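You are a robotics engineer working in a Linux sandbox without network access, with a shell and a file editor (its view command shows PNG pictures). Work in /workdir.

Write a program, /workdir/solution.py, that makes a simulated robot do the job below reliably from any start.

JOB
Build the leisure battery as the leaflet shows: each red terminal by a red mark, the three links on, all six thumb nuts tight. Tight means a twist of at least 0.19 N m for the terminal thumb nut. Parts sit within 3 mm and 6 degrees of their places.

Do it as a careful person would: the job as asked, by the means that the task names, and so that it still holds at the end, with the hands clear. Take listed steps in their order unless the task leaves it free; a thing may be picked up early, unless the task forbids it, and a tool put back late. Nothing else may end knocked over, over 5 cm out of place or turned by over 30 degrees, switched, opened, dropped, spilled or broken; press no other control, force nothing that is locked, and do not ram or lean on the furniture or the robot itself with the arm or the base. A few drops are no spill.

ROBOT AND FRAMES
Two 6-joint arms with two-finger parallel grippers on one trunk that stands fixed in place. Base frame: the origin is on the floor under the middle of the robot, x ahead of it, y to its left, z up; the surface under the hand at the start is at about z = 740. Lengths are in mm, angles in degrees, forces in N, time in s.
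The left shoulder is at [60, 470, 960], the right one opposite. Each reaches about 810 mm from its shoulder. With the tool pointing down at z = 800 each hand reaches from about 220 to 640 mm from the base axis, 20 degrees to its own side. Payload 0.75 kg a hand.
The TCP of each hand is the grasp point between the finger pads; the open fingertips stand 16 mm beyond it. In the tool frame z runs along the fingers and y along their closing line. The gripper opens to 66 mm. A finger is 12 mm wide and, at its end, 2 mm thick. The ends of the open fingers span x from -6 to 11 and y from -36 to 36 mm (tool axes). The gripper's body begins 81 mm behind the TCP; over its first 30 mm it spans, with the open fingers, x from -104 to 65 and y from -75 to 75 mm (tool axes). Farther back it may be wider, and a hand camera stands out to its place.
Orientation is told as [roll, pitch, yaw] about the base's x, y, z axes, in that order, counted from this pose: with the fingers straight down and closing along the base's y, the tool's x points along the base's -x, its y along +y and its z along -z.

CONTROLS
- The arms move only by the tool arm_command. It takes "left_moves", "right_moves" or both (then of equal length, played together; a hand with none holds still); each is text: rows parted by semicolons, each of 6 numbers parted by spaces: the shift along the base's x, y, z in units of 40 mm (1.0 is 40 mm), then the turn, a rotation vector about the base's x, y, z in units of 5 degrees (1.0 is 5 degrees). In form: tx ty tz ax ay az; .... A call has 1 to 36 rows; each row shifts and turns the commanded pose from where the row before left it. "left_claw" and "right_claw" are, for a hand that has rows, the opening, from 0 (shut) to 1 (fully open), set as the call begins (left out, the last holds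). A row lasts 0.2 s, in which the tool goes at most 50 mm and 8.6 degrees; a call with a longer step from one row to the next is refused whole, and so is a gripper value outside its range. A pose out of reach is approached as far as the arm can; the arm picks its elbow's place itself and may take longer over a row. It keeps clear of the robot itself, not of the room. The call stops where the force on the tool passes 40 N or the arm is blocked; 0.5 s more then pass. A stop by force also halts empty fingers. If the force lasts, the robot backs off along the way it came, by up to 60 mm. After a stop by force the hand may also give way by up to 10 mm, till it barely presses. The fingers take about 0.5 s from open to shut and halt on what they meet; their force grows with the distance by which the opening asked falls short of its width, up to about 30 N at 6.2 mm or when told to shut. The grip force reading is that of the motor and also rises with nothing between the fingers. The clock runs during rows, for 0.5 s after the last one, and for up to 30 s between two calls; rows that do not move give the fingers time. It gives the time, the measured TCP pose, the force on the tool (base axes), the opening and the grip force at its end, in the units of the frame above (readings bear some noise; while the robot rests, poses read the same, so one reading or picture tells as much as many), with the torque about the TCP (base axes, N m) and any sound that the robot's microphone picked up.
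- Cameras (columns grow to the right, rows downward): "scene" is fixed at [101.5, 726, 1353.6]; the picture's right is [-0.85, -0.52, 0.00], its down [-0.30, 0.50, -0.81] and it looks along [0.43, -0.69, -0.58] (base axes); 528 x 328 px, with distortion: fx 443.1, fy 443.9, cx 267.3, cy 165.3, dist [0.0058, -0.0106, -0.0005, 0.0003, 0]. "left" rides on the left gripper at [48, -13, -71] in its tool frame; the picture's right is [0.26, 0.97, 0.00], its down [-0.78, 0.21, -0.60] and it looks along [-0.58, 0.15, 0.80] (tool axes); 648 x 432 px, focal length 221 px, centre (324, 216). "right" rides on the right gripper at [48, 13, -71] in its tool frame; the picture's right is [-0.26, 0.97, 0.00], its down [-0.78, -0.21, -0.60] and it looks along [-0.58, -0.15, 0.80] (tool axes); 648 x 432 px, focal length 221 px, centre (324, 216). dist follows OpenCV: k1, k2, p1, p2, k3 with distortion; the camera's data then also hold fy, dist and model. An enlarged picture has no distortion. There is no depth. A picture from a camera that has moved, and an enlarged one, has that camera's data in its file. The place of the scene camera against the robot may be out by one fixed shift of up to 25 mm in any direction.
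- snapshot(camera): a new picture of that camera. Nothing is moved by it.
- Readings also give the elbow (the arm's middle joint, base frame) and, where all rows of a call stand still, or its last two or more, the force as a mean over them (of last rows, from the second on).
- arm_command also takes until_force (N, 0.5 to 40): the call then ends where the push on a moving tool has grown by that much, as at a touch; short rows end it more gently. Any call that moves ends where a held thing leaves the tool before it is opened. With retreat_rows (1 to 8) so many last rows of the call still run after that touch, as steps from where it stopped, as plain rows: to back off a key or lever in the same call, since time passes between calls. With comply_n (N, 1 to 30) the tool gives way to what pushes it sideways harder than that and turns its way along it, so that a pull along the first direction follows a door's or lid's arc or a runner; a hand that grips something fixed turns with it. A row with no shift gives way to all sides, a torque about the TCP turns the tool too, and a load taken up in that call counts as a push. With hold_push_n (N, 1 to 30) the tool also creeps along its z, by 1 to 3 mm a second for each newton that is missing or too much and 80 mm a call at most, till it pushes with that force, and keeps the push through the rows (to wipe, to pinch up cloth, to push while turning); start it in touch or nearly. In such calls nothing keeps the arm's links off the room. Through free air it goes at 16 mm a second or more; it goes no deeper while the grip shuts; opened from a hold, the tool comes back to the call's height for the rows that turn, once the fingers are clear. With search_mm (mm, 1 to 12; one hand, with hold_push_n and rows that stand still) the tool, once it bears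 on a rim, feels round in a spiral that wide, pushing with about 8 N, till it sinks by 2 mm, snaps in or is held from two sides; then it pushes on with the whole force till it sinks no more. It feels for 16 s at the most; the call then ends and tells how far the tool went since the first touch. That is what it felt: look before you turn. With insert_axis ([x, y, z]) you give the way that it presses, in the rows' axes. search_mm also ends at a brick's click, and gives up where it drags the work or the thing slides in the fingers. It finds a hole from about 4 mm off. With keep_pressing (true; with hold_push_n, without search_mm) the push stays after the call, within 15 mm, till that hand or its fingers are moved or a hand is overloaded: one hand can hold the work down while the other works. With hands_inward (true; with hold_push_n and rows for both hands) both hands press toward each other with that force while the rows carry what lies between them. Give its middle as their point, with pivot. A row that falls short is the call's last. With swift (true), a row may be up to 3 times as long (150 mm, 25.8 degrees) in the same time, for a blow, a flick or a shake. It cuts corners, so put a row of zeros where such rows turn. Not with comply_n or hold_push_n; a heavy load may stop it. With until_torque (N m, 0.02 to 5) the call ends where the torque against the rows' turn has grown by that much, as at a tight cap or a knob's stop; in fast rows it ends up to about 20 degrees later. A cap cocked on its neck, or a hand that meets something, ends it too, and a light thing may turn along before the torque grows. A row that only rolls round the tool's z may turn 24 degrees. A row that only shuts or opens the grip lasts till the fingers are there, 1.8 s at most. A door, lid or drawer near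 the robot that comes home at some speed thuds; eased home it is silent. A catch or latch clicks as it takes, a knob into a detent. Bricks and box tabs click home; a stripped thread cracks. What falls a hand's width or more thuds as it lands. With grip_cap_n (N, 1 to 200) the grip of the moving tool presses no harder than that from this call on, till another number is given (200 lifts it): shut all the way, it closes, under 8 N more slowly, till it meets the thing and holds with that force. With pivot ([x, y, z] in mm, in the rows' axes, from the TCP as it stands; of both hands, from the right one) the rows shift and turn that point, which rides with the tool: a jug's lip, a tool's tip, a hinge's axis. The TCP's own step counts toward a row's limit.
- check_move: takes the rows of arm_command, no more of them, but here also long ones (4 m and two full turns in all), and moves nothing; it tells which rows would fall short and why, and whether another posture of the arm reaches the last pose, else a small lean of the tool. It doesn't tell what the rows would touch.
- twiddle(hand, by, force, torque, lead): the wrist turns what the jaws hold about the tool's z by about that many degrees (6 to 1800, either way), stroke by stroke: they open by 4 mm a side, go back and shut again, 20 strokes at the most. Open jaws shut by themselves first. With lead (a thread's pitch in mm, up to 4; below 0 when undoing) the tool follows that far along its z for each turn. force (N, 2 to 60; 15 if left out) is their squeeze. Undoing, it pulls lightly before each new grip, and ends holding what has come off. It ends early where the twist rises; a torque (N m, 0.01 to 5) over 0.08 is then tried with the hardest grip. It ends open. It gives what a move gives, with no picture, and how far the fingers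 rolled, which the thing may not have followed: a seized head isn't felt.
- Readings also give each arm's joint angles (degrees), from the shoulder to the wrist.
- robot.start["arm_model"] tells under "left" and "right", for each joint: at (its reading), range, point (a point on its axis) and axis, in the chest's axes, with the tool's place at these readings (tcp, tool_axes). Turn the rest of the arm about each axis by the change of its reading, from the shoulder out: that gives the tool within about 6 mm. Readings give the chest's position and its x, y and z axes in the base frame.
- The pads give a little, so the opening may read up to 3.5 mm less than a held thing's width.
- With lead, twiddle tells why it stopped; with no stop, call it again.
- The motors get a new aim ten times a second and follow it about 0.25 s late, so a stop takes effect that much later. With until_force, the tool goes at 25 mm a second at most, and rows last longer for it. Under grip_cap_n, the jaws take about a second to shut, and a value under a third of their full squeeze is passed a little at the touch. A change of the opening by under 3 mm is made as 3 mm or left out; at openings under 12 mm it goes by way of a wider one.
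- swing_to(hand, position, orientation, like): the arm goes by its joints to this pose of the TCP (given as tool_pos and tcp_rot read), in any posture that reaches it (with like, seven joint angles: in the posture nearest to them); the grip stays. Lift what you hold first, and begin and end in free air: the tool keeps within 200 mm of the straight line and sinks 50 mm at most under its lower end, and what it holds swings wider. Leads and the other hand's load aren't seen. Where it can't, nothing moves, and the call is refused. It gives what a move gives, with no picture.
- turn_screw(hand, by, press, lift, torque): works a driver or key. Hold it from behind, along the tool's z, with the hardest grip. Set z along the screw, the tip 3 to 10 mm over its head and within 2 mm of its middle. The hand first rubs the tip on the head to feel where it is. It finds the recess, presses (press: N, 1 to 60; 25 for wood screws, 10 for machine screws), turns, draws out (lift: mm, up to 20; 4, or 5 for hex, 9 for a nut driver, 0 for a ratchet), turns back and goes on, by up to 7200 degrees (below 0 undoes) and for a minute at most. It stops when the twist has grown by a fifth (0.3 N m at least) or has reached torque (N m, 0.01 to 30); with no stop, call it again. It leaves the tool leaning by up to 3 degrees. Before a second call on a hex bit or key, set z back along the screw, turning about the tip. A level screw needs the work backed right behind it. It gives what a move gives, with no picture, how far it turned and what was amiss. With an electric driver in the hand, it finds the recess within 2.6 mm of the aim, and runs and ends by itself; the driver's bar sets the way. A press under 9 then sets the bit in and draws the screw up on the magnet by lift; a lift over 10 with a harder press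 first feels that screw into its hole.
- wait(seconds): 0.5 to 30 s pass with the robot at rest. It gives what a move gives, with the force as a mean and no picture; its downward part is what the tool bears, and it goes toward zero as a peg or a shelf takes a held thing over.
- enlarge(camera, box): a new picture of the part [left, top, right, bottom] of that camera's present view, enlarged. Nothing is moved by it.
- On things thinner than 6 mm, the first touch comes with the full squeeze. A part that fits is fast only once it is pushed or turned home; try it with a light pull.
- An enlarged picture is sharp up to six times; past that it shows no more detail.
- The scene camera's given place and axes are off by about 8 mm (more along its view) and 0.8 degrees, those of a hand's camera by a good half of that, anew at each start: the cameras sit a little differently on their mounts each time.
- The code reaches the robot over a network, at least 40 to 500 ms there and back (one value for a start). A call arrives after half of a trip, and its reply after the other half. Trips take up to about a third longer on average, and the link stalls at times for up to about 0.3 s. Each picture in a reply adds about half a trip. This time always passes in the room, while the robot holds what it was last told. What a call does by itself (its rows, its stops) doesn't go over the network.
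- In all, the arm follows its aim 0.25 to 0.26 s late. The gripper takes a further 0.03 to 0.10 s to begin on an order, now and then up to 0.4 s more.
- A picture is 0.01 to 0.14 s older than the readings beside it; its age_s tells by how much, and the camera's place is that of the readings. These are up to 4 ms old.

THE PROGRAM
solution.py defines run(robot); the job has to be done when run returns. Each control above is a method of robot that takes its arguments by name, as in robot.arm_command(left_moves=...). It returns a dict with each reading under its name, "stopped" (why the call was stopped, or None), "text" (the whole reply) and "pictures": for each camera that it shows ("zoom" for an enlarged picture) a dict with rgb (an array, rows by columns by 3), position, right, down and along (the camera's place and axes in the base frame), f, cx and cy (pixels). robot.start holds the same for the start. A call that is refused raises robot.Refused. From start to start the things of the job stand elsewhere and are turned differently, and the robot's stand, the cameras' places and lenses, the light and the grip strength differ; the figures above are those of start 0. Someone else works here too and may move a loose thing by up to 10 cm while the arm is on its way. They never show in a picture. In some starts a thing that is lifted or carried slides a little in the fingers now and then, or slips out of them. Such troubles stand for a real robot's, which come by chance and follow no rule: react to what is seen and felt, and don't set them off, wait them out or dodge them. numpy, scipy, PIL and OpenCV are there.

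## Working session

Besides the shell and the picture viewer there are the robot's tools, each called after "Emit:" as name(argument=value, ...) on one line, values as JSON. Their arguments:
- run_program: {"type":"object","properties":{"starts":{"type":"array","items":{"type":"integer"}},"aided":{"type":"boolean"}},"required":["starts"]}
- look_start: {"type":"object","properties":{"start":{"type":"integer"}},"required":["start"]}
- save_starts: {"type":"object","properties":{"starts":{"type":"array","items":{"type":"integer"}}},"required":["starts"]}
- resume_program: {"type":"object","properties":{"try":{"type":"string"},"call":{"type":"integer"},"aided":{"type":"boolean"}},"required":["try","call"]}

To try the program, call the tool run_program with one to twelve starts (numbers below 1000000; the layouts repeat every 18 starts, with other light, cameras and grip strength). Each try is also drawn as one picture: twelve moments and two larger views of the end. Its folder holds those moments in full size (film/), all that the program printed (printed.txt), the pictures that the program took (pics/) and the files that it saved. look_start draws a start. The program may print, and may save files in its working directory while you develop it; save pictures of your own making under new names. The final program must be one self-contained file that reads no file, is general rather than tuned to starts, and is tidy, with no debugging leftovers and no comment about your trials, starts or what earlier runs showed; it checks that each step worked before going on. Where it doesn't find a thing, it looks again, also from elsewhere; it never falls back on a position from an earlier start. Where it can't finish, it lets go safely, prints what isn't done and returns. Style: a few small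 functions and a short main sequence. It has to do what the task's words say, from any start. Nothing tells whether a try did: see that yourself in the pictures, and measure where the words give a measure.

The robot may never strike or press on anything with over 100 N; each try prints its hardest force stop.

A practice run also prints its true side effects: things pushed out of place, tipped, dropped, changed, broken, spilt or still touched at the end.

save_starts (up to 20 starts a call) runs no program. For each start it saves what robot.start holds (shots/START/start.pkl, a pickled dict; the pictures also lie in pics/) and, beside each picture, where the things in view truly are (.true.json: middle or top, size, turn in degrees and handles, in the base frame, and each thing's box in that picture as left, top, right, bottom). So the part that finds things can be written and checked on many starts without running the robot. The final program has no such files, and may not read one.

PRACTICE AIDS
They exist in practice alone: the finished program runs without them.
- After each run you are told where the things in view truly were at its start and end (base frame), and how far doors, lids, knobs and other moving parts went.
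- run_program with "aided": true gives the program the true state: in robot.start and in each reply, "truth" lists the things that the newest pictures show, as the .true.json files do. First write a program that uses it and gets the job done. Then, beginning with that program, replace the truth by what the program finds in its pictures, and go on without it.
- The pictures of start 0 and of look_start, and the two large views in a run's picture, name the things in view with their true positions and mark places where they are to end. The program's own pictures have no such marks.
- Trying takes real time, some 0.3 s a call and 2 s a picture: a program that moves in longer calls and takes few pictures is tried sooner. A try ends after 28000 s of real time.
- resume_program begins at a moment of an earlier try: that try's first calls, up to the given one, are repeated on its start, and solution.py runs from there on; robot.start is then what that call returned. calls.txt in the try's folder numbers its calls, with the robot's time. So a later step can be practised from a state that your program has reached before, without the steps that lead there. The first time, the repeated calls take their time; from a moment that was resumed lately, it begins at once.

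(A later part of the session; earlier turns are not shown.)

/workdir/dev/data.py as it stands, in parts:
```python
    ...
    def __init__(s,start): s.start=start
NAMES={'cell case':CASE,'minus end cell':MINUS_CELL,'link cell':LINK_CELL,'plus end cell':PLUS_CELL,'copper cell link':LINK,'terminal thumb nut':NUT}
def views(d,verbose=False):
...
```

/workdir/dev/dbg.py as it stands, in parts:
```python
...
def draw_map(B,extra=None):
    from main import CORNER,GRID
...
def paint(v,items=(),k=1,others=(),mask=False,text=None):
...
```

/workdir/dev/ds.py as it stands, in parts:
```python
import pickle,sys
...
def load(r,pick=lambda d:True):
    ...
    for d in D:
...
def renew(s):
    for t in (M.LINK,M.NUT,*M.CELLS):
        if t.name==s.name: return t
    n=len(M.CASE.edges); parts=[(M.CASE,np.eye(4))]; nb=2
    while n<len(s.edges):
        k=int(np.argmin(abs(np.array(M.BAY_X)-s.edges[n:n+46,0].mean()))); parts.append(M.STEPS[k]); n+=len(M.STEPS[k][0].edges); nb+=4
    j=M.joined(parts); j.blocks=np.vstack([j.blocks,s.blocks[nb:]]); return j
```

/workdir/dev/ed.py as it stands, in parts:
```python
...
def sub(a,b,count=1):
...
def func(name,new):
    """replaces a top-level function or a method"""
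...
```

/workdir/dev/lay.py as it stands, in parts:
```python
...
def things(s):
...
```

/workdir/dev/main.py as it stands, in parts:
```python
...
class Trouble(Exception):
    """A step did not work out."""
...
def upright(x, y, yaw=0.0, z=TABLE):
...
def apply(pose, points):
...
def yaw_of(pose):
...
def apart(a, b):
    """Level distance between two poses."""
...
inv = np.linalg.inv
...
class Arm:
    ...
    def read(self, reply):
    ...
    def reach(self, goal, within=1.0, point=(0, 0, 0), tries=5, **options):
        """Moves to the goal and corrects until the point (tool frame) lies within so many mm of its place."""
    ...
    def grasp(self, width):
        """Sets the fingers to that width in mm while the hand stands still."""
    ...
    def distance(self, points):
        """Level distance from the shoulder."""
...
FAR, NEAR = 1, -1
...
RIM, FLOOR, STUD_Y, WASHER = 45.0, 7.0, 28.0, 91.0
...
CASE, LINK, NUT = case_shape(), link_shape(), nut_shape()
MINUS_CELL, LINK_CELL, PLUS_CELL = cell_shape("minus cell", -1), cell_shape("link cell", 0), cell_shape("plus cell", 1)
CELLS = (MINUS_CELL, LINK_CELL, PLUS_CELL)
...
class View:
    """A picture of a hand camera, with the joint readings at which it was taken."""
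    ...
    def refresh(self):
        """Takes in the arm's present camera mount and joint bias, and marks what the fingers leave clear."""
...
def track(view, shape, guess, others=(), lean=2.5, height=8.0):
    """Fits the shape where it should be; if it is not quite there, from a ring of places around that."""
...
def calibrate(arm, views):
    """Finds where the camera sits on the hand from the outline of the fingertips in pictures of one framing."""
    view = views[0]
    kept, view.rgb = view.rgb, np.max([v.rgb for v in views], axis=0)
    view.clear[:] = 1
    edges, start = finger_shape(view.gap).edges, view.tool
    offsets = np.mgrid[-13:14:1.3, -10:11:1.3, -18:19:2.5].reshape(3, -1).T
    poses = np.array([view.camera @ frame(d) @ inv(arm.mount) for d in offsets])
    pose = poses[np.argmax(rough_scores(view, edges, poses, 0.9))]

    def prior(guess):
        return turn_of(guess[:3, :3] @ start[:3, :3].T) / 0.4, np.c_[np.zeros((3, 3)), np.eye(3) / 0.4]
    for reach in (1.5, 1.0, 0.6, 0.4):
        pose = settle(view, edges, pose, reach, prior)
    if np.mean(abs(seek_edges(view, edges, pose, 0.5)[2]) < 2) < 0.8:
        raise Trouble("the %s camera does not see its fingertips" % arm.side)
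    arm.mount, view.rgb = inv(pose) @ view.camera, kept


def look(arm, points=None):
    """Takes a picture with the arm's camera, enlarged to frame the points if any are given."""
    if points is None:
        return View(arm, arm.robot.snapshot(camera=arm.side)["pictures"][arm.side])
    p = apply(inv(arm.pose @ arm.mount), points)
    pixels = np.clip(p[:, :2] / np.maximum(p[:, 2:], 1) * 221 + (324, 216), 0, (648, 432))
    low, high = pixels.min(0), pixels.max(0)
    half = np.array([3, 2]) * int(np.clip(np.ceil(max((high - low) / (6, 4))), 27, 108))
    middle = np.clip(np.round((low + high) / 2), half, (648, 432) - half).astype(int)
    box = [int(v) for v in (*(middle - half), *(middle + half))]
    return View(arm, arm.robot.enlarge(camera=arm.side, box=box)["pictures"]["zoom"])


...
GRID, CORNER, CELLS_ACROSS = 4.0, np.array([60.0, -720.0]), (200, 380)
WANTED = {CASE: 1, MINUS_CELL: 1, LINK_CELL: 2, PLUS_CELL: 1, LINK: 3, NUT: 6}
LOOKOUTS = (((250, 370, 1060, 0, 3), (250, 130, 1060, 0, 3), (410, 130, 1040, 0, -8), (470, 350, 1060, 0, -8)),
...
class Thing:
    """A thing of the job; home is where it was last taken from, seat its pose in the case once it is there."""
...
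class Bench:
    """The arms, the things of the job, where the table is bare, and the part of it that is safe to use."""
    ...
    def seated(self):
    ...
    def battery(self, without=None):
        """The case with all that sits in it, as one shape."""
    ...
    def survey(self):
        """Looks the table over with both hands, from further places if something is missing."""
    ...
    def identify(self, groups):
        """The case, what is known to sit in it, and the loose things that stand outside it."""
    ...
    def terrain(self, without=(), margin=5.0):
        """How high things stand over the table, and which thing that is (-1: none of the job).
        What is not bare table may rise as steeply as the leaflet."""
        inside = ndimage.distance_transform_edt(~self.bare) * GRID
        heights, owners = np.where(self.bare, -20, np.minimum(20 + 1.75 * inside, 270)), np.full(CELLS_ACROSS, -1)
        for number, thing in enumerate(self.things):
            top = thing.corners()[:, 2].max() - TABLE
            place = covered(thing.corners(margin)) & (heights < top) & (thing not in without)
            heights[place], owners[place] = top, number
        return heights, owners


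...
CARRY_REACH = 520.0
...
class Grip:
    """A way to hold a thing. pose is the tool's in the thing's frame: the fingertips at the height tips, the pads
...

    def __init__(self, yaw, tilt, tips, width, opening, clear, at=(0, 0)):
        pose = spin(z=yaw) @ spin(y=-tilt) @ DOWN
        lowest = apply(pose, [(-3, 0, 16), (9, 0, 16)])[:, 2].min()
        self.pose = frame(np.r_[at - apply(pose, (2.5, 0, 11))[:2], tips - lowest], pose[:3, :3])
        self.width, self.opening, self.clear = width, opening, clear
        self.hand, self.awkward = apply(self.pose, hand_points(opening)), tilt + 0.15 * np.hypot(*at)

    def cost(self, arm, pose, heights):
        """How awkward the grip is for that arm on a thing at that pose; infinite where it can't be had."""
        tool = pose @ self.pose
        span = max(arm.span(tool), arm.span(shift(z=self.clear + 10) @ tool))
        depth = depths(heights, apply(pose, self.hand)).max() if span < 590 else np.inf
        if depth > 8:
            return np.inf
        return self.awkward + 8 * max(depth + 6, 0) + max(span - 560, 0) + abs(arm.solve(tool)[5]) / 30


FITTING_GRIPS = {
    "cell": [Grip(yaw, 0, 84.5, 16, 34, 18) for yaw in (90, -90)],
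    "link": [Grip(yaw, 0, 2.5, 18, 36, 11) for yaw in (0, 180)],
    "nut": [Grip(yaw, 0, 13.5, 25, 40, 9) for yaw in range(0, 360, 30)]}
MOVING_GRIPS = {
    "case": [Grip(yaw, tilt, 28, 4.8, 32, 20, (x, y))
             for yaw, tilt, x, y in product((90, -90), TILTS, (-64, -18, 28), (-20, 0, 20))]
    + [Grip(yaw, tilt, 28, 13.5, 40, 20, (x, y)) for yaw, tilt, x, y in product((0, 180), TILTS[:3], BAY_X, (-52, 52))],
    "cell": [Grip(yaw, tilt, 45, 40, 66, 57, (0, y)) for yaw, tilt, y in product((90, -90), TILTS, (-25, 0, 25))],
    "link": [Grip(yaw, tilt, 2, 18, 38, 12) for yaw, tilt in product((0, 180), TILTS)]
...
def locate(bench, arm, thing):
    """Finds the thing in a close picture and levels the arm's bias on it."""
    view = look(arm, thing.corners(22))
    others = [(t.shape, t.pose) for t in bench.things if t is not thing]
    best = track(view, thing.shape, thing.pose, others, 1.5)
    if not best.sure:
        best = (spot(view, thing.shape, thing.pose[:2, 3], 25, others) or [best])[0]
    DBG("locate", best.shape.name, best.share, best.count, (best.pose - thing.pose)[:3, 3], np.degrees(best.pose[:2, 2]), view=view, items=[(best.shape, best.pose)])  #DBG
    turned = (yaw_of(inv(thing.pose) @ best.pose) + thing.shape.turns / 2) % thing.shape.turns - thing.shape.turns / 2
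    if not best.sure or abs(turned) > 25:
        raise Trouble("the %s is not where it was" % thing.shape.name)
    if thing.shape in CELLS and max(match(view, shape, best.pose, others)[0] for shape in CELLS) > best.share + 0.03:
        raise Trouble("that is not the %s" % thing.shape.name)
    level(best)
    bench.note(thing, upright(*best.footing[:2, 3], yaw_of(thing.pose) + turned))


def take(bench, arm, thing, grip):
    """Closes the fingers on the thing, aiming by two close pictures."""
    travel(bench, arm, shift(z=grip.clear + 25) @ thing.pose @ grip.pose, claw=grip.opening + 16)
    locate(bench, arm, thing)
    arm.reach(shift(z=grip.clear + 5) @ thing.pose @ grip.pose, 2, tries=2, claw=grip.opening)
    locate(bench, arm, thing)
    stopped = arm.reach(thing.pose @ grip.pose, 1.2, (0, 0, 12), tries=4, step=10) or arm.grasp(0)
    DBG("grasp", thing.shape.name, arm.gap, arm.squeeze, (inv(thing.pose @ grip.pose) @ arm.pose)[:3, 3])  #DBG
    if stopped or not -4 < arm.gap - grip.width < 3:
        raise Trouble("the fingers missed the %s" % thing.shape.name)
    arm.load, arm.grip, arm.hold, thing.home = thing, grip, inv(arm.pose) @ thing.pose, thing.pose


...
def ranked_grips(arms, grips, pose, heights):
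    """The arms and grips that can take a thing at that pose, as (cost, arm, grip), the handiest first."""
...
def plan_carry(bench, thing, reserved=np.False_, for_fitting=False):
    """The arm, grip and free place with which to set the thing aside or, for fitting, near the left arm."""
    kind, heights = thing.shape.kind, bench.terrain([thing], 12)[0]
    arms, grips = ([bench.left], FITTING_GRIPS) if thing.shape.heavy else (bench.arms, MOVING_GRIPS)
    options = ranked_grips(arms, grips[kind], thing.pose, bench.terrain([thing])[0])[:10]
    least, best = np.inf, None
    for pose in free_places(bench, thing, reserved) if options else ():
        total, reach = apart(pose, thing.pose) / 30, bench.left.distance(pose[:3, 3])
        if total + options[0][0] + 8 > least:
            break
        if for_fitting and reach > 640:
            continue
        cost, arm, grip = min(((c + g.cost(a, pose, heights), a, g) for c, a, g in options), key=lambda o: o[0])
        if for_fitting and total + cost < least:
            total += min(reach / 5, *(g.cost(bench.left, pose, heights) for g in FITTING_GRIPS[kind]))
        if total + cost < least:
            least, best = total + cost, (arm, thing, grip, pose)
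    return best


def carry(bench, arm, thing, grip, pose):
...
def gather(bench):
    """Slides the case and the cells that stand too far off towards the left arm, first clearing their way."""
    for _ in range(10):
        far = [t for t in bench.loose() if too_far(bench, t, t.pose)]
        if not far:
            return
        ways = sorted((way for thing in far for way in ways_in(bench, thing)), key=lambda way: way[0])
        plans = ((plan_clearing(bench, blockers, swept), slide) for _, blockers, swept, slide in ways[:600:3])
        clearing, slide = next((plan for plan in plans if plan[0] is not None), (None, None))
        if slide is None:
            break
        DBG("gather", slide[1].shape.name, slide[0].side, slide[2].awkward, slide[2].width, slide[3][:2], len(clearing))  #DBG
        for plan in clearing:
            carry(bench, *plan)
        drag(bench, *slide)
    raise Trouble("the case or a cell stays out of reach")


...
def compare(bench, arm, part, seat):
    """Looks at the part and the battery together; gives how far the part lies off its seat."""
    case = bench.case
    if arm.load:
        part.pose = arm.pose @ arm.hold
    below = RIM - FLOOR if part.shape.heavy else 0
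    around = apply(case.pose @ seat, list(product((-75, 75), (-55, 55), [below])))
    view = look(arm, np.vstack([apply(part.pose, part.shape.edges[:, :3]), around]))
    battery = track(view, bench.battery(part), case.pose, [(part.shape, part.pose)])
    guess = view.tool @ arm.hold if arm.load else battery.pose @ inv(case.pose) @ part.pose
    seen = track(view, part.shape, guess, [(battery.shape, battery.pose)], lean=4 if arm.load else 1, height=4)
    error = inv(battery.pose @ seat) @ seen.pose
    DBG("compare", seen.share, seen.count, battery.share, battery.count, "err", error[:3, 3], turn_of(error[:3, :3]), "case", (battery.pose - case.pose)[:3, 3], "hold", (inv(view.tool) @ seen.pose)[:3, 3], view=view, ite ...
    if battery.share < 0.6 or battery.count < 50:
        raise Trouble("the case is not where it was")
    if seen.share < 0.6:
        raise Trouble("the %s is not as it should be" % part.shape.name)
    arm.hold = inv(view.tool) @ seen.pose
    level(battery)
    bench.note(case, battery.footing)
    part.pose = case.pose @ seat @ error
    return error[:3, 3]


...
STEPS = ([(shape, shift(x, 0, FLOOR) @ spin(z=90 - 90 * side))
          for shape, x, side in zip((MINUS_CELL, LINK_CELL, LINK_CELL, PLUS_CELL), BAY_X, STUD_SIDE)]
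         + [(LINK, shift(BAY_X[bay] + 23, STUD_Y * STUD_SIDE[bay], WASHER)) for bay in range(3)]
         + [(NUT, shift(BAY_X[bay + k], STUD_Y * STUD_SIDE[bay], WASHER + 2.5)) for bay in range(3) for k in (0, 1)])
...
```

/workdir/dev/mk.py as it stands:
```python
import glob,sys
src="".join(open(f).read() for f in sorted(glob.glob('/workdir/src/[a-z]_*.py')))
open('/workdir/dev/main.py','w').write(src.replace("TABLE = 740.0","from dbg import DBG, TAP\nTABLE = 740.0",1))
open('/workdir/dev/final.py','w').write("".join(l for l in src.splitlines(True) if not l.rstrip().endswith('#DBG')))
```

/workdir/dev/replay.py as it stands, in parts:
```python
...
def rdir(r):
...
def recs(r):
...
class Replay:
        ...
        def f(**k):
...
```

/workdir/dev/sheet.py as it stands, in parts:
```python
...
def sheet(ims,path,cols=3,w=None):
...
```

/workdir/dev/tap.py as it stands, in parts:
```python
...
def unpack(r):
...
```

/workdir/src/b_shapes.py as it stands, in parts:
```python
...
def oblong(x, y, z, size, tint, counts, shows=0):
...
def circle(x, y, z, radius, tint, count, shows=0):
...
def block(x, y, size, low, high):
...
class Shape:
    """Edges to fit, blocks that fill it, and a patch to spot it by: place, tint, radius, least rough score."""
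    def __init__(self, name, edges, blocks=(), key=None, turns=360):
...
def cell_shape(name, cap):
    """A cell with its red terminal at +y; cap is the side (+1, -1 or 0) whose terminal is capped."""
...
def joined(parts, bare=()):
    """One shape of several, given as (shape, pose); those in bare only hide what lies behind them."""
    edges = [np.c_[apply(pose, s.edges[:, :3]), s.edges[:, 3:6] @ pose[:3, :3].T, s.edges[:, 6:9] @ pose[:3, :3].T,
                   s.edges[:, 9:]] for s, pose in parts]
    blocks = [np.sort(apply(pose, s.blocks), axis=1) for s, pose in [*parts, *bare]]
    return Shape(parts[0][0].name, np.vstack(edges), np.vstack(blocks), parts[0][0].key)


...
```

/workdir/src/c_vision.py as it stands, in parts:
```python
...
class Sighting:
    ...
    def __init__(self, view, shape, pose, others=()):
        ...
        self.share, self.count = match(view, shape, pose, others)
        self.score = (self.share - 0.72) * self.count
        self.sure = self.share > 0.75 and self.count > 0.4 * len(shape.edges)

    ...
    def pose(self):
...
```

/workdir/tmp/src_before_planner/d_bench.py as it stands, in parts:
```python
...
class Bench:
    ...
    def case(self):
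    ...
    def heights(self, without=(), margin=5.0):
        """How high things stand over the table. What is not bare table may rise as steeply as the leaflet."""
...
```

```bash
cd /workdir/dev; python3 - <<'E'
from ed import *
func("cell_shape",'''def cell_shape(name, cap):
    """A cell with its red terminal at +y; cap is the side (+1, -1 or 0) whose terminal is capped."""
    edges = oblong(0, 0, 78.2, (39.6, 89.7), "blue", (7, 16), FAR) + circle(0, 0, 95.1, 8.05, "light", 24, FAR)
    blocks = [block(0, 0, (39.6, 89.7), 0, 78.2), block(0, 0, (15, 15), 0, 95.1)]
    for side, tint, radius in ((1, "red", 12), (-1, "not white", 10.5)):
        y = STUD_Y * side
        edges += circle(0, y, 83.4, 14.05, tint, 26, FAR) + circle(0, y, 80.9, 14.05, tint, 26, NEAR)
        edges += circle(0, y, 99.9, radius, tint, 20, FAR) if side == cap else circle(0, y, 84, 8.1, "white", 24)
        blocks += [block(0, y, (1.8 * radius,) * 2, 0, 99.9) if side == cap else block(0, y, (6, 6), 0, 98)]
    return Shape(name, edges, blocks, ((0, STUD_Y, 95 if cap == 1 else 83), "red", 14, 0.08))
''')
E
python3 mk.py
python3 - <<'E'
s=open('ds.py').read().replace("n+=len(M.STEPS[k][0].edges)","n+=(178,182,182,178)[k]")
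open('ds.py','w').write(s)
E
python3 t7.py
```

```text
27_0 80 seated [-86.49  -0.35   6.64] [ 0.06 -0.16]
27_0 83 seated [-86.81  -0.31   6.75] [ 0.4 -0.2]
27_0 111 seated [-42.16  -0.66   7.62] [1.49 0.26]
27_0 114 seated [-42.29  -0.54   7.15] [0.38 0.2 ]
27_0 158 seated [ 3.86 -0.7   7.25] [1.31 0.42]
27_0 161 seated [ 4.67 -0.68  6.97] [0.56 0.39]
27_0 187 seated [49.57 -2.02  7.81] [1.69 1.23]
27_0 190 seated [47.64 -1.66  6.92] [1.26 1.51]
27_0 327 seated [49.18 -0.06  6.85] [0.22 0.47]
27_1 170 seated [-86.48  -0.61   7.11] [-0.52 -0.05]
27_1 173 seated [-86.54  -0.6    6.83] [-0.52 -0.08]
27_1 199 seated [-40.9   -1.38   6.74] [-0.4   0.81]
27_1 202 seated [-40.81  -1.16   6.76] [-0.42  0.72]
27_1 229 seated [ 4.55 -0.65  6.66] [0.08 0.29]
27_1 232 seated [ 5.35 -0.38  6.7 ] [-0.16  0.16]
27_1 261 seated [50.44 -1.15  6.78] [0.74 0.67]
27_1 264 seated [50.55 -1.88  6.65] [0.44 1.18]
27_3 56 seated [-86.71   0.63   6.43] [-0.12  0.27]
27_3 59 seated [-86.73   1.06   6.59] [ 0.17 -0.22]
27_3 85 seated [-41.06   0.63   7.55] [-0.01 -0.26]
27_3 88 seated [-41.74   0.7    7.57] [ 0.54 -0.36]
27_3 114 seated [3.41 1.8  7.05] [ 1.02 -1.15]
27_3 117 seated [3.88 1.79 7.34] [ 0.73 -1.23]
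27_3 142 seated [50.61  0.59  7.82] [ 0.36 -0.47]
27_3 145 seated [50.79  0.6   7.77] [-0.04 -0.36]
27_15 145 seated [-86.3   -0.34   7.17] [-0.97 -0.26]
27_15 148 seated [-86.31  -0.56   6.95] [-0.85 -0.1 ]
27_15 172 seated [-41.31  -1.17   6.6 ] [-0.02  0.65]
27_15 175 seated [-41.08  -1.22   6.71] [-0.12  0.75]
27_15 201 seated [ 3.72 -0.68  6.63] [0.65 0.33]
27_15 204 seated [ 4.33 -0.34  6.93] [0.46 0.2 ]
27_15 229 seated [49.24 -1.04  6.71] [0.92 0.64]
27_15 232 seated [49.37 -1.69  6.7 ] [0.95 1.13]
('cell', 'locate') 60 share [0.89 0.94 0.98] was [0.78 0.83 0.92] count [103.  131.5] t 0.02 moved [0.16 0.37 0.83]
('case', 'locate') 13 share [0.04 0.9  0.95] was [0.02 0.9  0.94] count [ 83. 154.] t 0.03 moved [1.   1.   8.33]
('case', 'compare') 16 share [0.91 0.95 0.99] was [0.93 0.96 0.99] count [ 58.  114.5] t 0.01 moved [1.   1.   1.01]
('cell', 'compare') 69 share [0.87 0.96 0.98] was [0.74 0.81 0.88] count [75. 99.] t 0.01 moved [0.17 1.08 1.22]
('battery', 'compare') 71 share [0.79 0.86 0.91] was [0.57 0.66 0.74] count [113. 206.] t 0.09 moved [0.74 1.32 1.64]
('link', 'locate') 25 share [0.86 0.89 0.94] was [0.71 0.77 0.88] count [58. 68.] t 0.02 moved [0.37 1.36 3.83]
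('link', 'put') 5 share [0.85 0.86 0.96] was [0.53 0.66 0.93] count [44. 55.] t 0.03 moved [ 0.81  8.22 12.7 ]
('link', 'compare') 18 share [0.56 0.79 0.86] was [0.55 0.64 0.83] count [53. 58.] t 0.06 moved [1.83 2.31 9.96]
('cell', 'put') 5 share [0.97 0.97 0.97] was [0.8  0.81 0.83] count [79. 81.] t 0.01 moved [0.27 0.97 1.4 ]
2
```

```bash
cd /workdir/dev; python3 - <<'E'
from ed import *
sub("self.score = (self.share - 0.72) * self.count\n        self.sure = self.share > 0.75 and self.count > 0.4 * len(shape.edges)",
    "self.score = (self.share - 0.72) * self.count\n        self.sure = self.share > 0.75 and self.count > min(0.35 * len(shape.edges), 70)")
# base plate
sub('WANTED = {','PLATE_EDGE, PLATE_HEIGHT = 182.0, 95.0\nWANTED = {')
sub('''        for number, thing in enumerate(self.things):
            top =''','''        plate = heights[:int((PLATE_EDGE - CORNER[0]) / GRID) + 1]
        plate[:] = PLATE_HEIGHT
        for number, thing in enumerate(self.things):
            top =''')
sub('''        plate = heights[:int((PLATE_EDGE - CORNER[0]) / GRID) + 1]
        plate[:] = PLATE_HEIGHT
''','''        heights[:int((PLATE_EDGE - CORNER[0]) / GRID) + 1] = PLATE_HEIGHT
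''')
sub("What is not bare table may rise as steeply as the leaflet.","What is not bare table may rise as steeply as the leaflet; the robot's own plate borders the table.")
sub('''    def __init__(self, yaw, tilt, tips, width, opening, clear, at=(0, 0)):''','''    def __init__(self, yaw, tilt, tips, width, opening, clear, at=(0, 0), reach=np.inf):''')
sub("self.width, self.opening, self.clear = width, opening, clear","self.width, self.opening, self.clear, self.reach = width, opening, clear, reach")
sub('''        tool = pose @ self.pose
        span =''','''        if arm.distance(pose[:3, 3]) > self.reach:
            return np.inf
        tool = pose @ self.pose
        span =''')
sub('"cell": [Grip(yaw, 0, 84.5, 16, 34, 18) for','"cell": [Grip(yaw, 0, 84.5, 16, 34, 18, reach=CARRY_REACH) for')
sub('''    arms, grips = ([bench.left], FITTING_GRIPS) if thing.shape.heavy else (bench.arms, MOVING_GRIPS)
    options = ranked_grips(arms, grips[kind], thing.pose, bench.terrain([thing])[0])[:10]''','''    grips = (FITTING_GRIPS if thing.shape.heavy else MOVING_GRIPS).get(kind, ())
    options = ranked_grips(bench.arms, grips, thing.pose, bench.terrain([thing])[0])[:10]''')
sub('''        ways = sorted((way for thing in far''','''        plan = next(filter(None, (plan_carry(bench, thing) for thing in far)), None)
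        if plan:
            carry(bench, *plan)
            continue
        ways = sorted((way for thing in far''')
sub('"""Slides the case and the cells that stand too far off towards the left arm, first clearing their way."""','"""Hands over or slides the case and the cells that stand too far from the left arm, first clearing their way."""')
sub('''    if not best.sure:
        best = (spot''','''    if best.share < 0.8:
        best = (spot''')
sub("if not best.sure or abs(turned) > 25:","if best.share < 0.75 or best.count < 25 or abs(turned) > 25:")
sub("    return error[:3, 3]\n","    return apply(error, part.shape.middle) - part.shape.middle\n")
sub("if battery.share < 0.6 or battery.count < 50:","if battery.share < 0.65 or battery.count < 40:")
E
python3 mk.py; cat tplan.py; cat tsurvey.py; time python3 tplan.py 6 11 17 2>&1 | cut -c1-200
```

```text
import sys,os; sys.path[:0]=['/workdir/dev']
from data import *
import dbg,main,lay
def bench_true(s,rng=None):
    st=pickle.load(open('/workdir/shots/%d/start.pkl'%s,'rb')); B=Bench(Fake(st))
    T=[t for t in lay.things(s) if t['name'] in NAMES]
    if s==8: T.append(dict(name='terminal thumb nut',centre=[430,-330],yaw=0))
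    B.things=sorted([Thing(NAMES[t['name']],upright(*t['centre'][:2],t['yaw'])) for t in T],key=lambda t:t.shape is not CASE); B.case=B.things[0]
    c=np.vstack([t.corners() for t in B.things]); box=lambda m:covered(np.array(list(product(*zip(c.min(0)-m,c.max(0)+m))))); hull=box(30)
    if os.path.exists('/workdir/tmp/bench%d.pkl'%s) and s not in(6,11): B.bare=pickle.load(open('/workdir/tmp/bench%d.pkl'%s,'rb'))['bare']
    else: B.bare=box(30)
    B.usable=hull&B.bare
    return B
def dry(B,ims=None):
    log=[]
    def pick(bench,arm,thing,grip): arm.load=thing; arm.grip=grip; log.append([arm.side[0],thing.shape.kind,'%.0f'%grip.cost(arm,thing.pose,bench.terrain([thing])[0])])
    def put(bench,arm,pose): log[-1]='%s:%s%s>%.0f'%(*log[-1],apart(pose,arm.load.pose)); bench.note(arm.load,pose); arm.load=None
    def drag(bench,arm,thing,grip,way): log.append('DRAG %s:%s(%.0f,w%.0f)>%.0f'%(arm.side[0],thing.shape.kind,grip.cost(arm,thing.pose,bench.terrain([thing])[0]),grip.width,np.linalg.norm(way))); bench.note(thing,shift(*way)@thing.pose)
    main.pick,main.put,main.drag=pick,put,drag
    try:
        for k,(shape,seat) in enumerate(STEPS):
            gather(B)
            if k==0 and ims is not None: ims.append(dbg.draw_map(B))
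            seat=fetch(B,shape,seat); part=B.left.load; part.seat=seat; B.left.load=None; B.note(B.case,B.case.pose); log[-1]='['+log[-1][2]+']'
    except Trouble as e:
        log.append('FAIL '+str(e))
        if ims is not None and k==0 and 'reach' in str(e): ims.append(dbg.draw_map(B))
    return log
if __name__=='__main__':
    ims=[]
    for s in map(int,sys.argv[1:]) if len(sys.argv)>1 else range(18):
        B=bench_true(s); t0=time.time(); log=dry(B,ims); cv2.putText(ims[-1],str(s),(5,25),0,0.9,(255,255,255),2)
        print(s,len(B.things),'%.0fs'%(time.time()-t0),' '.join(log),flush=True)
    sheet([i[40:,100:660] for i in ims],'/workdir/tmp/s.png',5,380)
from data import *
import dbg,main
def bench_for(d):
    st,S,T=shots(d); B=Bench(Fake(st)); calls={'left':0,'right':0}
    B.park=lambda *a:None
    def look_round(arm,lookouts):
        calls[arm.side]+=1
        if calls[arm.side]>1: return []
        V=[(s,View(arm,s['P'])) for s in S if s['side']==arm.side and s['tag']=='survey']
        calibrate(arm,[v for s,v in V if not s['zoom']])
        for s,v in V: v.refresh()
        return [v for s,v in V]
    B.look_round=look_round
    return B,[(NAMES[t['name']],upright(*t['centre'][:2],t['yaw'])) for t in T if t['name'] in NAMES]
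if __name__=='__main__':
    ims=[]
    for d in SETS:
        B,T=bench_for(d); t0=time.time(); B.survey(); out=[]
        for sh,p in T:
            c=[t for t in B.things if t.shape is sh and apart(t.pose,p)<25]
            if not c: out.append('MISS %s %s'%(sh.name,p[:2,3])); continue
            e=apart(c[0].pose,p); y=(yaw_of(inv(p)@c[0].pose)+sh.turns/2)%sh.turns-sh.turns/2
            if e>6 or abs(y)>4: out.append('%s %.0f/%.0f'%(sh.name,e,y))
        print(d[-8:],len(B.things),len(T),'%.0fs'%(time.time()-t0),out)
        im=dbg.draw_map(B); cv2.putText(im,d[-8:],(5,20),0,0.7,(255,255,255),2); ims.append(im); dbg.dump(B,'/workdir/tmp/bench%s.pkl'%d.split('start')[1])
    sheet(ims,'/workdir/tmp/s.png',3,640)
6 14 7s r:cell3>33 DRAG l:case(4,w5)>51 [5] [1] [2] [3] [20] r:link0>91 [5] r:link2>202 [1] r:nut0>196 [7] r:nut1>237 [4] r:nut1>264 [0] r:nut1>272 [7] r:nut1>278 [7] r:nut4>328 [0]
11 14 2s l:cell1>6 r:link47>58 DRAG r:case(7,w5)>137 FAIL the case or a cell stays out of reach
17 14 6s [2] [3] [2] [3] [25] l:link4>33 [2] r:link16>42 [1] [15] [32] r:nut2>65 [1] r:nut0>98 [3] r:nut12>195 [1] r:nut2>194 [3]
real	0m15.503s
user	0m15.599s
sys	0m0.086s
```

```bash
cd /workdir/dev; python3 - <<'E'
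from ed import *
sub("PLATE_EDGE, PLATE_HEIGHT = 182.0, 95.0","PLATE_EDGE, PLATE_HEIGHT = 180.0, 86.0")
sub('''    stopped = arm.reach(thing.pose @ grip.pose, 1.2, (0, 0, 12), tries=4, step=10) or arm.grasp(0)
''','''    stopped = arm.reach(thing.pose @ grip.pose, 1.2, (0, 0, 12), tries=4, step=10)
    stopped = stopped or abs((inv(thing.pose @ grip.pose) @ arm.pose)[2, 3]) > 4 or arm.grasp(0)
''')
sub('''        raise Trouble("the fingers missed the %s" % thing.shape.name)''','''        grip.awkward += 10
        raise Trouble("the fingers missed the %s" % thing.shape.name)''')
E
python3 mk.py; time python3 tplan.py 2>&1 | cut -c1-220
```

```text
0 14 10s DRAG l:cell(16,w40)>97 DRAG l:case(4,w5)>54 [0] [1] [2] [5] l:link18>5 [2] r:link26>154 [0] r:link0>133 [4] r:nut1>141 [5] r:nut0>203 [5] r:nut1>246 [4] r:nut1>244 [3] r:nut1>289 [5] r:nut12>347 [0]
1 14 15s DRAG l:case(3,w5)>34 l:link15>102 DRAG l:cell(15,w40)>94 [4] [0] [3] [0] r:link1>34 [4] r:link1>102 [5] r:link26>180 [0] r:nut0>180 [4] r:nut0>199 [4] r:nut33>258 [0] r:nut0>277 [3] r:nut34>310 [0] r:nut0>298 [5
2 14 13s DRAG l:cell(3,w40)>61 l:cell3>151 l:cell3>219 DRAG l:case(11,w5)>229 [4] [4] [2] [5] r:link0>171 [7] r:link1>214 [5] r:link1>248 [5] r:nut1>257 [7] r:nut30>298 [0] r:nut1>321 [3] r:nut1>332 [3] r:nut1>357 [3] r:
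3 14 6s [5] [4] [1] [5] [2] r:link1>52 [5] r:link35>135 [0] [4] r:nut1>55 [7] r:nut0>115 [5] r:nut52>203 [0] r:nut16>183 [1] r:nut0>180 [3]
4 14 6s DRAG l:case(4,w5)>122 [2] [3] [2] [0] [33] r:link1>137 [5] r:link1>157 [2] r:nut0>57 [4] r:nut1>195 [3] r:nut15>214 [1] r:nut1>232 [7] r:nut1>266 [7] r:nut0>271 [4]
5 14 12s DRAG l:case(4,w5)>34 DRAG l:cell(4,w40)>49 [1] [3] [1] [4] l:link3>2 [1] l:link17>43 [2] l:link46>120 [1] [0] r:nut22>68 [0] r:nut0>59 [3] r:nut0>67 [7] r:nut23>109 [0] r:nut13>217 [1]
6 14 7s r:cell3>33 DRAG l:case(4,w5)>51 [5] [1] [2] [3] [20] r:link0>87 [7] r:link2>202 [1] r:nut0>196 [7] r:nut1>237 [4] r:nut1>252 [3] r:nut1>272 [7] r:nut1>278 [7] r:nut4>328 [0]
7 14 10s l:cell3>44 DRAG l:case(10,w5)>183 [1] [0] [0] [3] r:link1>127 [5] r:link1>134 [4] r:link12>224 [1] r:nut0>141 [7] r:nut0>252 [5] r:nut1>268 [5] r:nut0>281 [4] r:nut26>346 [0] r:nut1>352 [4]
8 14 11s r:cell2>54 DRAG l:cell(2,w40)>27 DRAG l:case(5,w5)>158 [1] [2] [2] [0] r:link0>93 [7] r:link1>163 [3] r:link0>205 [5] r:nut1>253 [7] r:nut1>256 [5] r:nut17>315 [1] r:nut1>321 [5] r:nut1>329 [3] r:nut25>379 [0]
9 14 10s l:cell1>38 l:cell2>3 DRAG l:case(11,w5)>175 [2] [2] [4] [1] r:link1>171 [5] r:link1>193 [4] r:link15>248 [1] r:nut0>93 [3] r:nut0>183 [5] r:nut15>313 [0] r:nut0>325 [5] r:nut1>352 [4] r:nut25>419 [0]
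10 14 10s l:cell1>31 DRAG l:case(5,w5)>134 [3] [0] [5] [4] r:link1>56 [4] r:link1>99 [5] r:link16>226 [0] r:nut4>104 [1] r:nut0>149 [1] r:nut0>180 [5] r:nut1>223 [7] r:nut1>265 [7] r:nut6>391 [5]
11 14 34s r:cell61>66 l:cell1>241 r:link0>43 DRAG r:case(6,w5)>156 [1] [1] [2] [1] r:link19>221 [9] r:link17>246 [2] r:link0>186 [31] r:nut1>226 [31] r:nut1>299 [21] r:nut20>303 [51] r:nut1>318 [31] r:nut0>346 [31] r:nut
12 14 13s DRAG l:cell(2,w40)>24 DRAG l:cell(1,w40)>76 l:cell1>95 l:cell0>112 DRAG l:case(27,w14)>206 [2] [1] [5] [1] r:link0>104 [4] r:link26>320 [4] r:link1>303 [4] r:nut1>191 [5] r:nut2>196 [4] r:nut1>266 [5] r:nut1>27
13 14 11s DRAG l:cell(4,w40)>60 l:cell3>107 l:cell0>207 DRAG l:case(17,w14)>198 [4] [1] [3] [2] r:link1>35 [4] r:link2>169 [5] r:link21>291 [1] r:nut0>131 [7] r:nut0>228 [4] r:nut1>256 [5] r:nut1>311 [5] r:nut1>312 [5] r
14 14 15s [5] [1] [4] [1] [30] r:link16>36 [9] r:link26>173 [1] r:nut2>48 [3] r:nut2>101 [3] r:nut2>118 [3] r:nut20>216 [0] r:nut1>165 [5] r:nut16>254 [0]
15 14 13s DRAG l:cell(26,w40)>150 l:cell0>28 DRAG l:cell(5,w40)>72 l:cell1>124 DRAG l:case(4,w5)>140 [5] [4] [1] [5] r:link3>116 [1] r:link29>188 [0] r:link2>210 [1] r:nut0>172 [3] r:nut0>234 [4] r:nut0>260 [5] r:nut0>27
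16 14 12s l:cell2>97 l:cell1>146 DRAG l:case(11,w14)>240 [5] [4] [0] [1] r:link1>84 [7] r:link2>195 [4] r:link2>240 [5] r:nut0>184 [7] r:nut1>248 [7] r:nut0>269 [4] r:nut1>325 [5] r:nut0>373 [5] r:nut14>400 [5]
17 14 7s [2] [3] [2] [3] [25] l:link4>22 [2] r:link16>42 [1] [3] [32] r:nut2>65 [1] r:nut0>98 [3] r:nut12>195 [1] r:nut2>194 [3]
real	3m34.749s
user	3m34.681s
sys	0m0.164s
```

```bash
cd /workdir/dev; cat > tsurvey2.py <<'E'
"""re-runs the surveys of recorded full runs with the present code"""
from ds import *
import re,time,cv2
from main import *
from sheet import sheet
np.set_printoptions(precision=1,suppress=True,linewidth=200)
NAMES={'cell case':CASE,'minus end cell':MINUS_CELL,'link cell':LINK_CELL,'plus end cell':PLUS_CELL,'copper cell link':LINK,'terminal thumb nut':NUT}
BYNAME={s.name:s for s in NAMES.values()}
def surveys(r):
    R=recs(r); out=[]; cur=[]
    for n,(name,k,rep) in enumerate(R):
        if name=='snapshot' and R[n+1][0]=='enlarge':
            if cur and n-cur[-1]>12: out.append(cur); cur=[]
            cur.append(n)
    return R,out+[cur]
def load_state(B,path):
    S=pickle.load(open(path,'rb'))
    for a,d in zip(B.arms,S['arms']): a.__dict__.update(d)
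    B.things=[]
    for name,pose,home,seat in S['things']:
        t=Thing(BYNAME[name],pose); t.home,t.seat=home,seat; B.things.append(t)
    B.case=B.things[0]; B.bare,B.usable,B.surveys=S['bare'],S['usable'],S['surveys']
def test(r,R,ns,ims):
    class Rb: start=R[0][2]
    B=Bench(Rb); st=[f for f in sorted(glob.glob(rdir(r)+'/ov/*state.pkl')) if int(f[-14:-10])<ns[0]]
    if st: load_state(B,st[-1])
    rounds=[]
    for n in ns:
        side=R[n][1]['camera']
        if rounds and rounds[-1][0]==side: rounds[-1][1].append(n)
        else: rounds.append((side,[n]))
    B.park=lambda *a:None; used=[0]
    def look_round(arm,lookouts):
        if not rounds: return []
        side,nn=rounds.pop(0); arm.gap=66; used[0]+=1
        W=[View(arm,unpack(R[n][2])['pictures'][side]) for n in nn]; Z=[View(arm,unpack(R[n+1][2])['pictures']['zoom']) for n in nn]
        if arm.mount is arm.told_mount: calibrate(arm,W)
        for v in W+Z: v.refresh()
        return W+Z
    B.look_round=look_round; T={}
    for n in ns:
        for t in R[n][2].get('truth',[]):
            if t['name'] in NAMES: T[(t['name'],tuple(np.round(np.array(t['centre'][:2])/5)))]=t
    t0=time.time()
    try: B.survey()
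    except Trouble as e: print(r,ns[0],'TROUBLE',e); return
    out=[]
    for t in T.values():
        sh=NAMES[t['name']]; p=upright(*t['centre'][:2],t['yaw'])
        c=sorted([x for x in B.things if x.shape is sh and apart(x.pose,p)<25],key=lambda x:apart(x.pose,p))
        if not c: out.append('MISS %s %s'%(sh.name,t['centre'])); continue
        e=apart(c[0].pose,p); y=(yaw_of(inv(p)@c[0].pose)+sh.turns/2)%sh.turns-sh.turns/2
        if e>9 or abs(y)>4: out.append('%s %.0f/%.0f'%(sh.name,e,y))
    print(r,ns[0],'seated',len(B.seated()),'rounds',used[0]//2,len(B.things),len(T),'%.0fs'%(time.time()-t0),out,flush=True)
    im=dbg.draw_map(B); cv2.putText(im,'%s %d'%(r,ns[0]),(5,20),0,0.7,(255,255,255),2); ims.append(im)
if __name__=='__main__':
    ims=[]
    for r in sys.argv[1:]:
        r,*which=r.split(':'); R,S=surveys(r)
        for k,ns in enumerate(S):
            if not which or str(k) in which: test(r,R,ns,ims)
    sheet(ims,'/workdir/tmp/s%d.png'%(len(sys.argv)%2),3,640)
E
(python3 tsurvey2.py 27_0 27_3 27_11:0 > /tmp/a.txt 2>&1 &) ; python3 tsurvey2.py 27_15 27_1 27_12:0 27_11:2; sleep 5; cat /tmp/a.txt
```

```text
27_15 4 seated 0 rounds 1 14 14 13s []
27_15 342 TROUBLE the case is not to be seen
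27_1 4 seated 0 rounds 1 14 15 13s ['MISS case [537.0, 160.0, 764.0]']
27_1 87 seated 0 rounds 1 14 14 12s []
27_12 4 seated 0 rounds 1 14 14 13s []
27_11 161 seated 0 rounds 1 14 14 14s ['nut 9/0']
27_0 4 seated 0 rounds 1 14 14 14s ['minus cell 14/1', 'link cell 11/1', 'plus cell 11/1', 'nut 10/-0', 'nut 10/-0', 'nut 12/-0', 'nut 9/0']
27_0 196 TROUBLE the case is not to be seen
27_3 4 seated 0 rounds 1 14 14 12s []
27_3 186 seated 4 rounds 1 14 14 16s []
27_3 221 seated 4 rounds 1 14 14 14s []
```

```bash
cd /workdir/dev; python3 - <<'E'
from ed import *
sub('''    return Shape(parts[0][0].name, np.vstack(edges), np.vstack(blocks), parts[0][0].key)''','''    (first, _), (last, pose) = parts[0], parts[-1]
    return Shape(first.name, np.vstack(edges), np.vstack(blocks), (apply(pose, last.key[0]), *last.key[1:3], first.key[3]))''')
sub('"""One shape of several, given as (shape, pose); those in bare only hide what lies behind them."""','"""One shape of several, given as (shape, pose) and spotted by the last; those in bare only hide what lies behind."""')
E
python3 mk.py; python3 - <<'E'
s=open('tsurvey2.py').read()
s=s.replace("    t0=time.time()\n    try:","    t0=time.time(); ident=B.identify\n    def identify(groups):\n        print('   case:',[('%.2f'%s.share,s.count) for g in groups if g[0].shape.kind=='case' for s in g]); return ident(groups)\n    B.identify=identify\n    try:")
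open('tsurvey2.py','w').write(s)
E
(python3 tsurvey2.py 27_0:1 27_3:1:2 27_1:1 > /tmp/a.txt 2>&1 &) ; python3 tsurvey2.py 27_15:1:2 ; sleep 25; cat /tmp/a.txt
```

```text
   case: [('0.90', 452), ('0.87', 370), ('0.87', 314)]
27_15 342 seated 6 rounds 1 14 14 25s []
```

```bash
sleep 20; cat /tmp/a.txt; cd /workdir/dev; cat > t10.py <<'E'
from tsurvey2 import *
import main
spot0=main.spot; ims=[]
def spot(view,shape,middle,radius,others=(),lean=2.5):
    if shape.kind!='case': return []
    f=spot0(view,shape,middle,radius,others,lean)
    t=track(view,shape,view.arm.bench.case.pose)
    ims.append(dbg.paint(view,[(shape,t.pose)],text='spot %s track %.2f %d'%([('%.2f'%s.share) for s in f[:2]],t.share,t.count)))
    return f
main.spot=spot
B0=main.Bench.__init__
def init(s,r):
    B0(s,r)
    for a in s.arms: a.bench=s
main.Bench.__init__=init
R,S=surveys(sys.argv[1]); test(sys.argv[1],R,S[int(sys.argv[2])],[])
sheet(ims[:16],'/workdir/tmp/s.png',4,480)
E
python3 t10.py 27_0 1
```

```text
   case: [('0.93', 459), ('0.85', 542), ('0.91', 257), ('0.93', 240)]
   case: [('0.93', 459), ('0.85', 542), ('0.87', 388), ('0.95', 227), ('0.91', 257), ('0.93', 240), ('0.80', 470), ('0.85', 250), ('0.94', 132), ('0.89', 167), ('0.80', 172)]
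27_0 196 seated 3 rounds 2 13 14 53s ['MISS plus cell [446.0, 131.0, 798.0]', 'nut 9/0', 'nut 10/-0', 'nut 12/0', 'nut 9/-0']
   case: [('0.94', 585), ('0.91', 585), ('0.87', 526), ('0.95', 201), ('0.91', 213), ('0.90', 166), ('0.83', 225)]
27_3 186 seated 4 rounds 1 14 14 21s []
   case: [('0.93', 459), ('0.85', 542), ('0.91', 257), ('0.93', 240)]
   case: [('0.93', 459), ('0.85', 542), ('0.87', 388), ('0.95', 227), ('0.91', 257), ('0.93', 240), ('0.80', 470), ('0.85', 250), ('0.94', 132), ('0.89', 167), ('0.80', 172)]
27_0 196 seated 3 rounds 2 4 14 45s ['MISS plus cell [446.0, 131.0, 798.0]', 'MISS link [296.0, -15.0, 746.0]', 'MISS link [490.0, -12.0, 746.0]', 'MISS link [441.0, -88.0, 746.0]', 'MISS nut [332.0, -243.0, 751.0]', 'MISS nut [311.0, -185.0, 751.0]', 'MISS nut [408.0, -305.0, 751.0]', 'MISS nut [522.0, -170.0, 751.0]', 'MISS nut [586.0, -253.0, 751.0]', 'MISS nut [411.0, -253.0, 751.0]']
```

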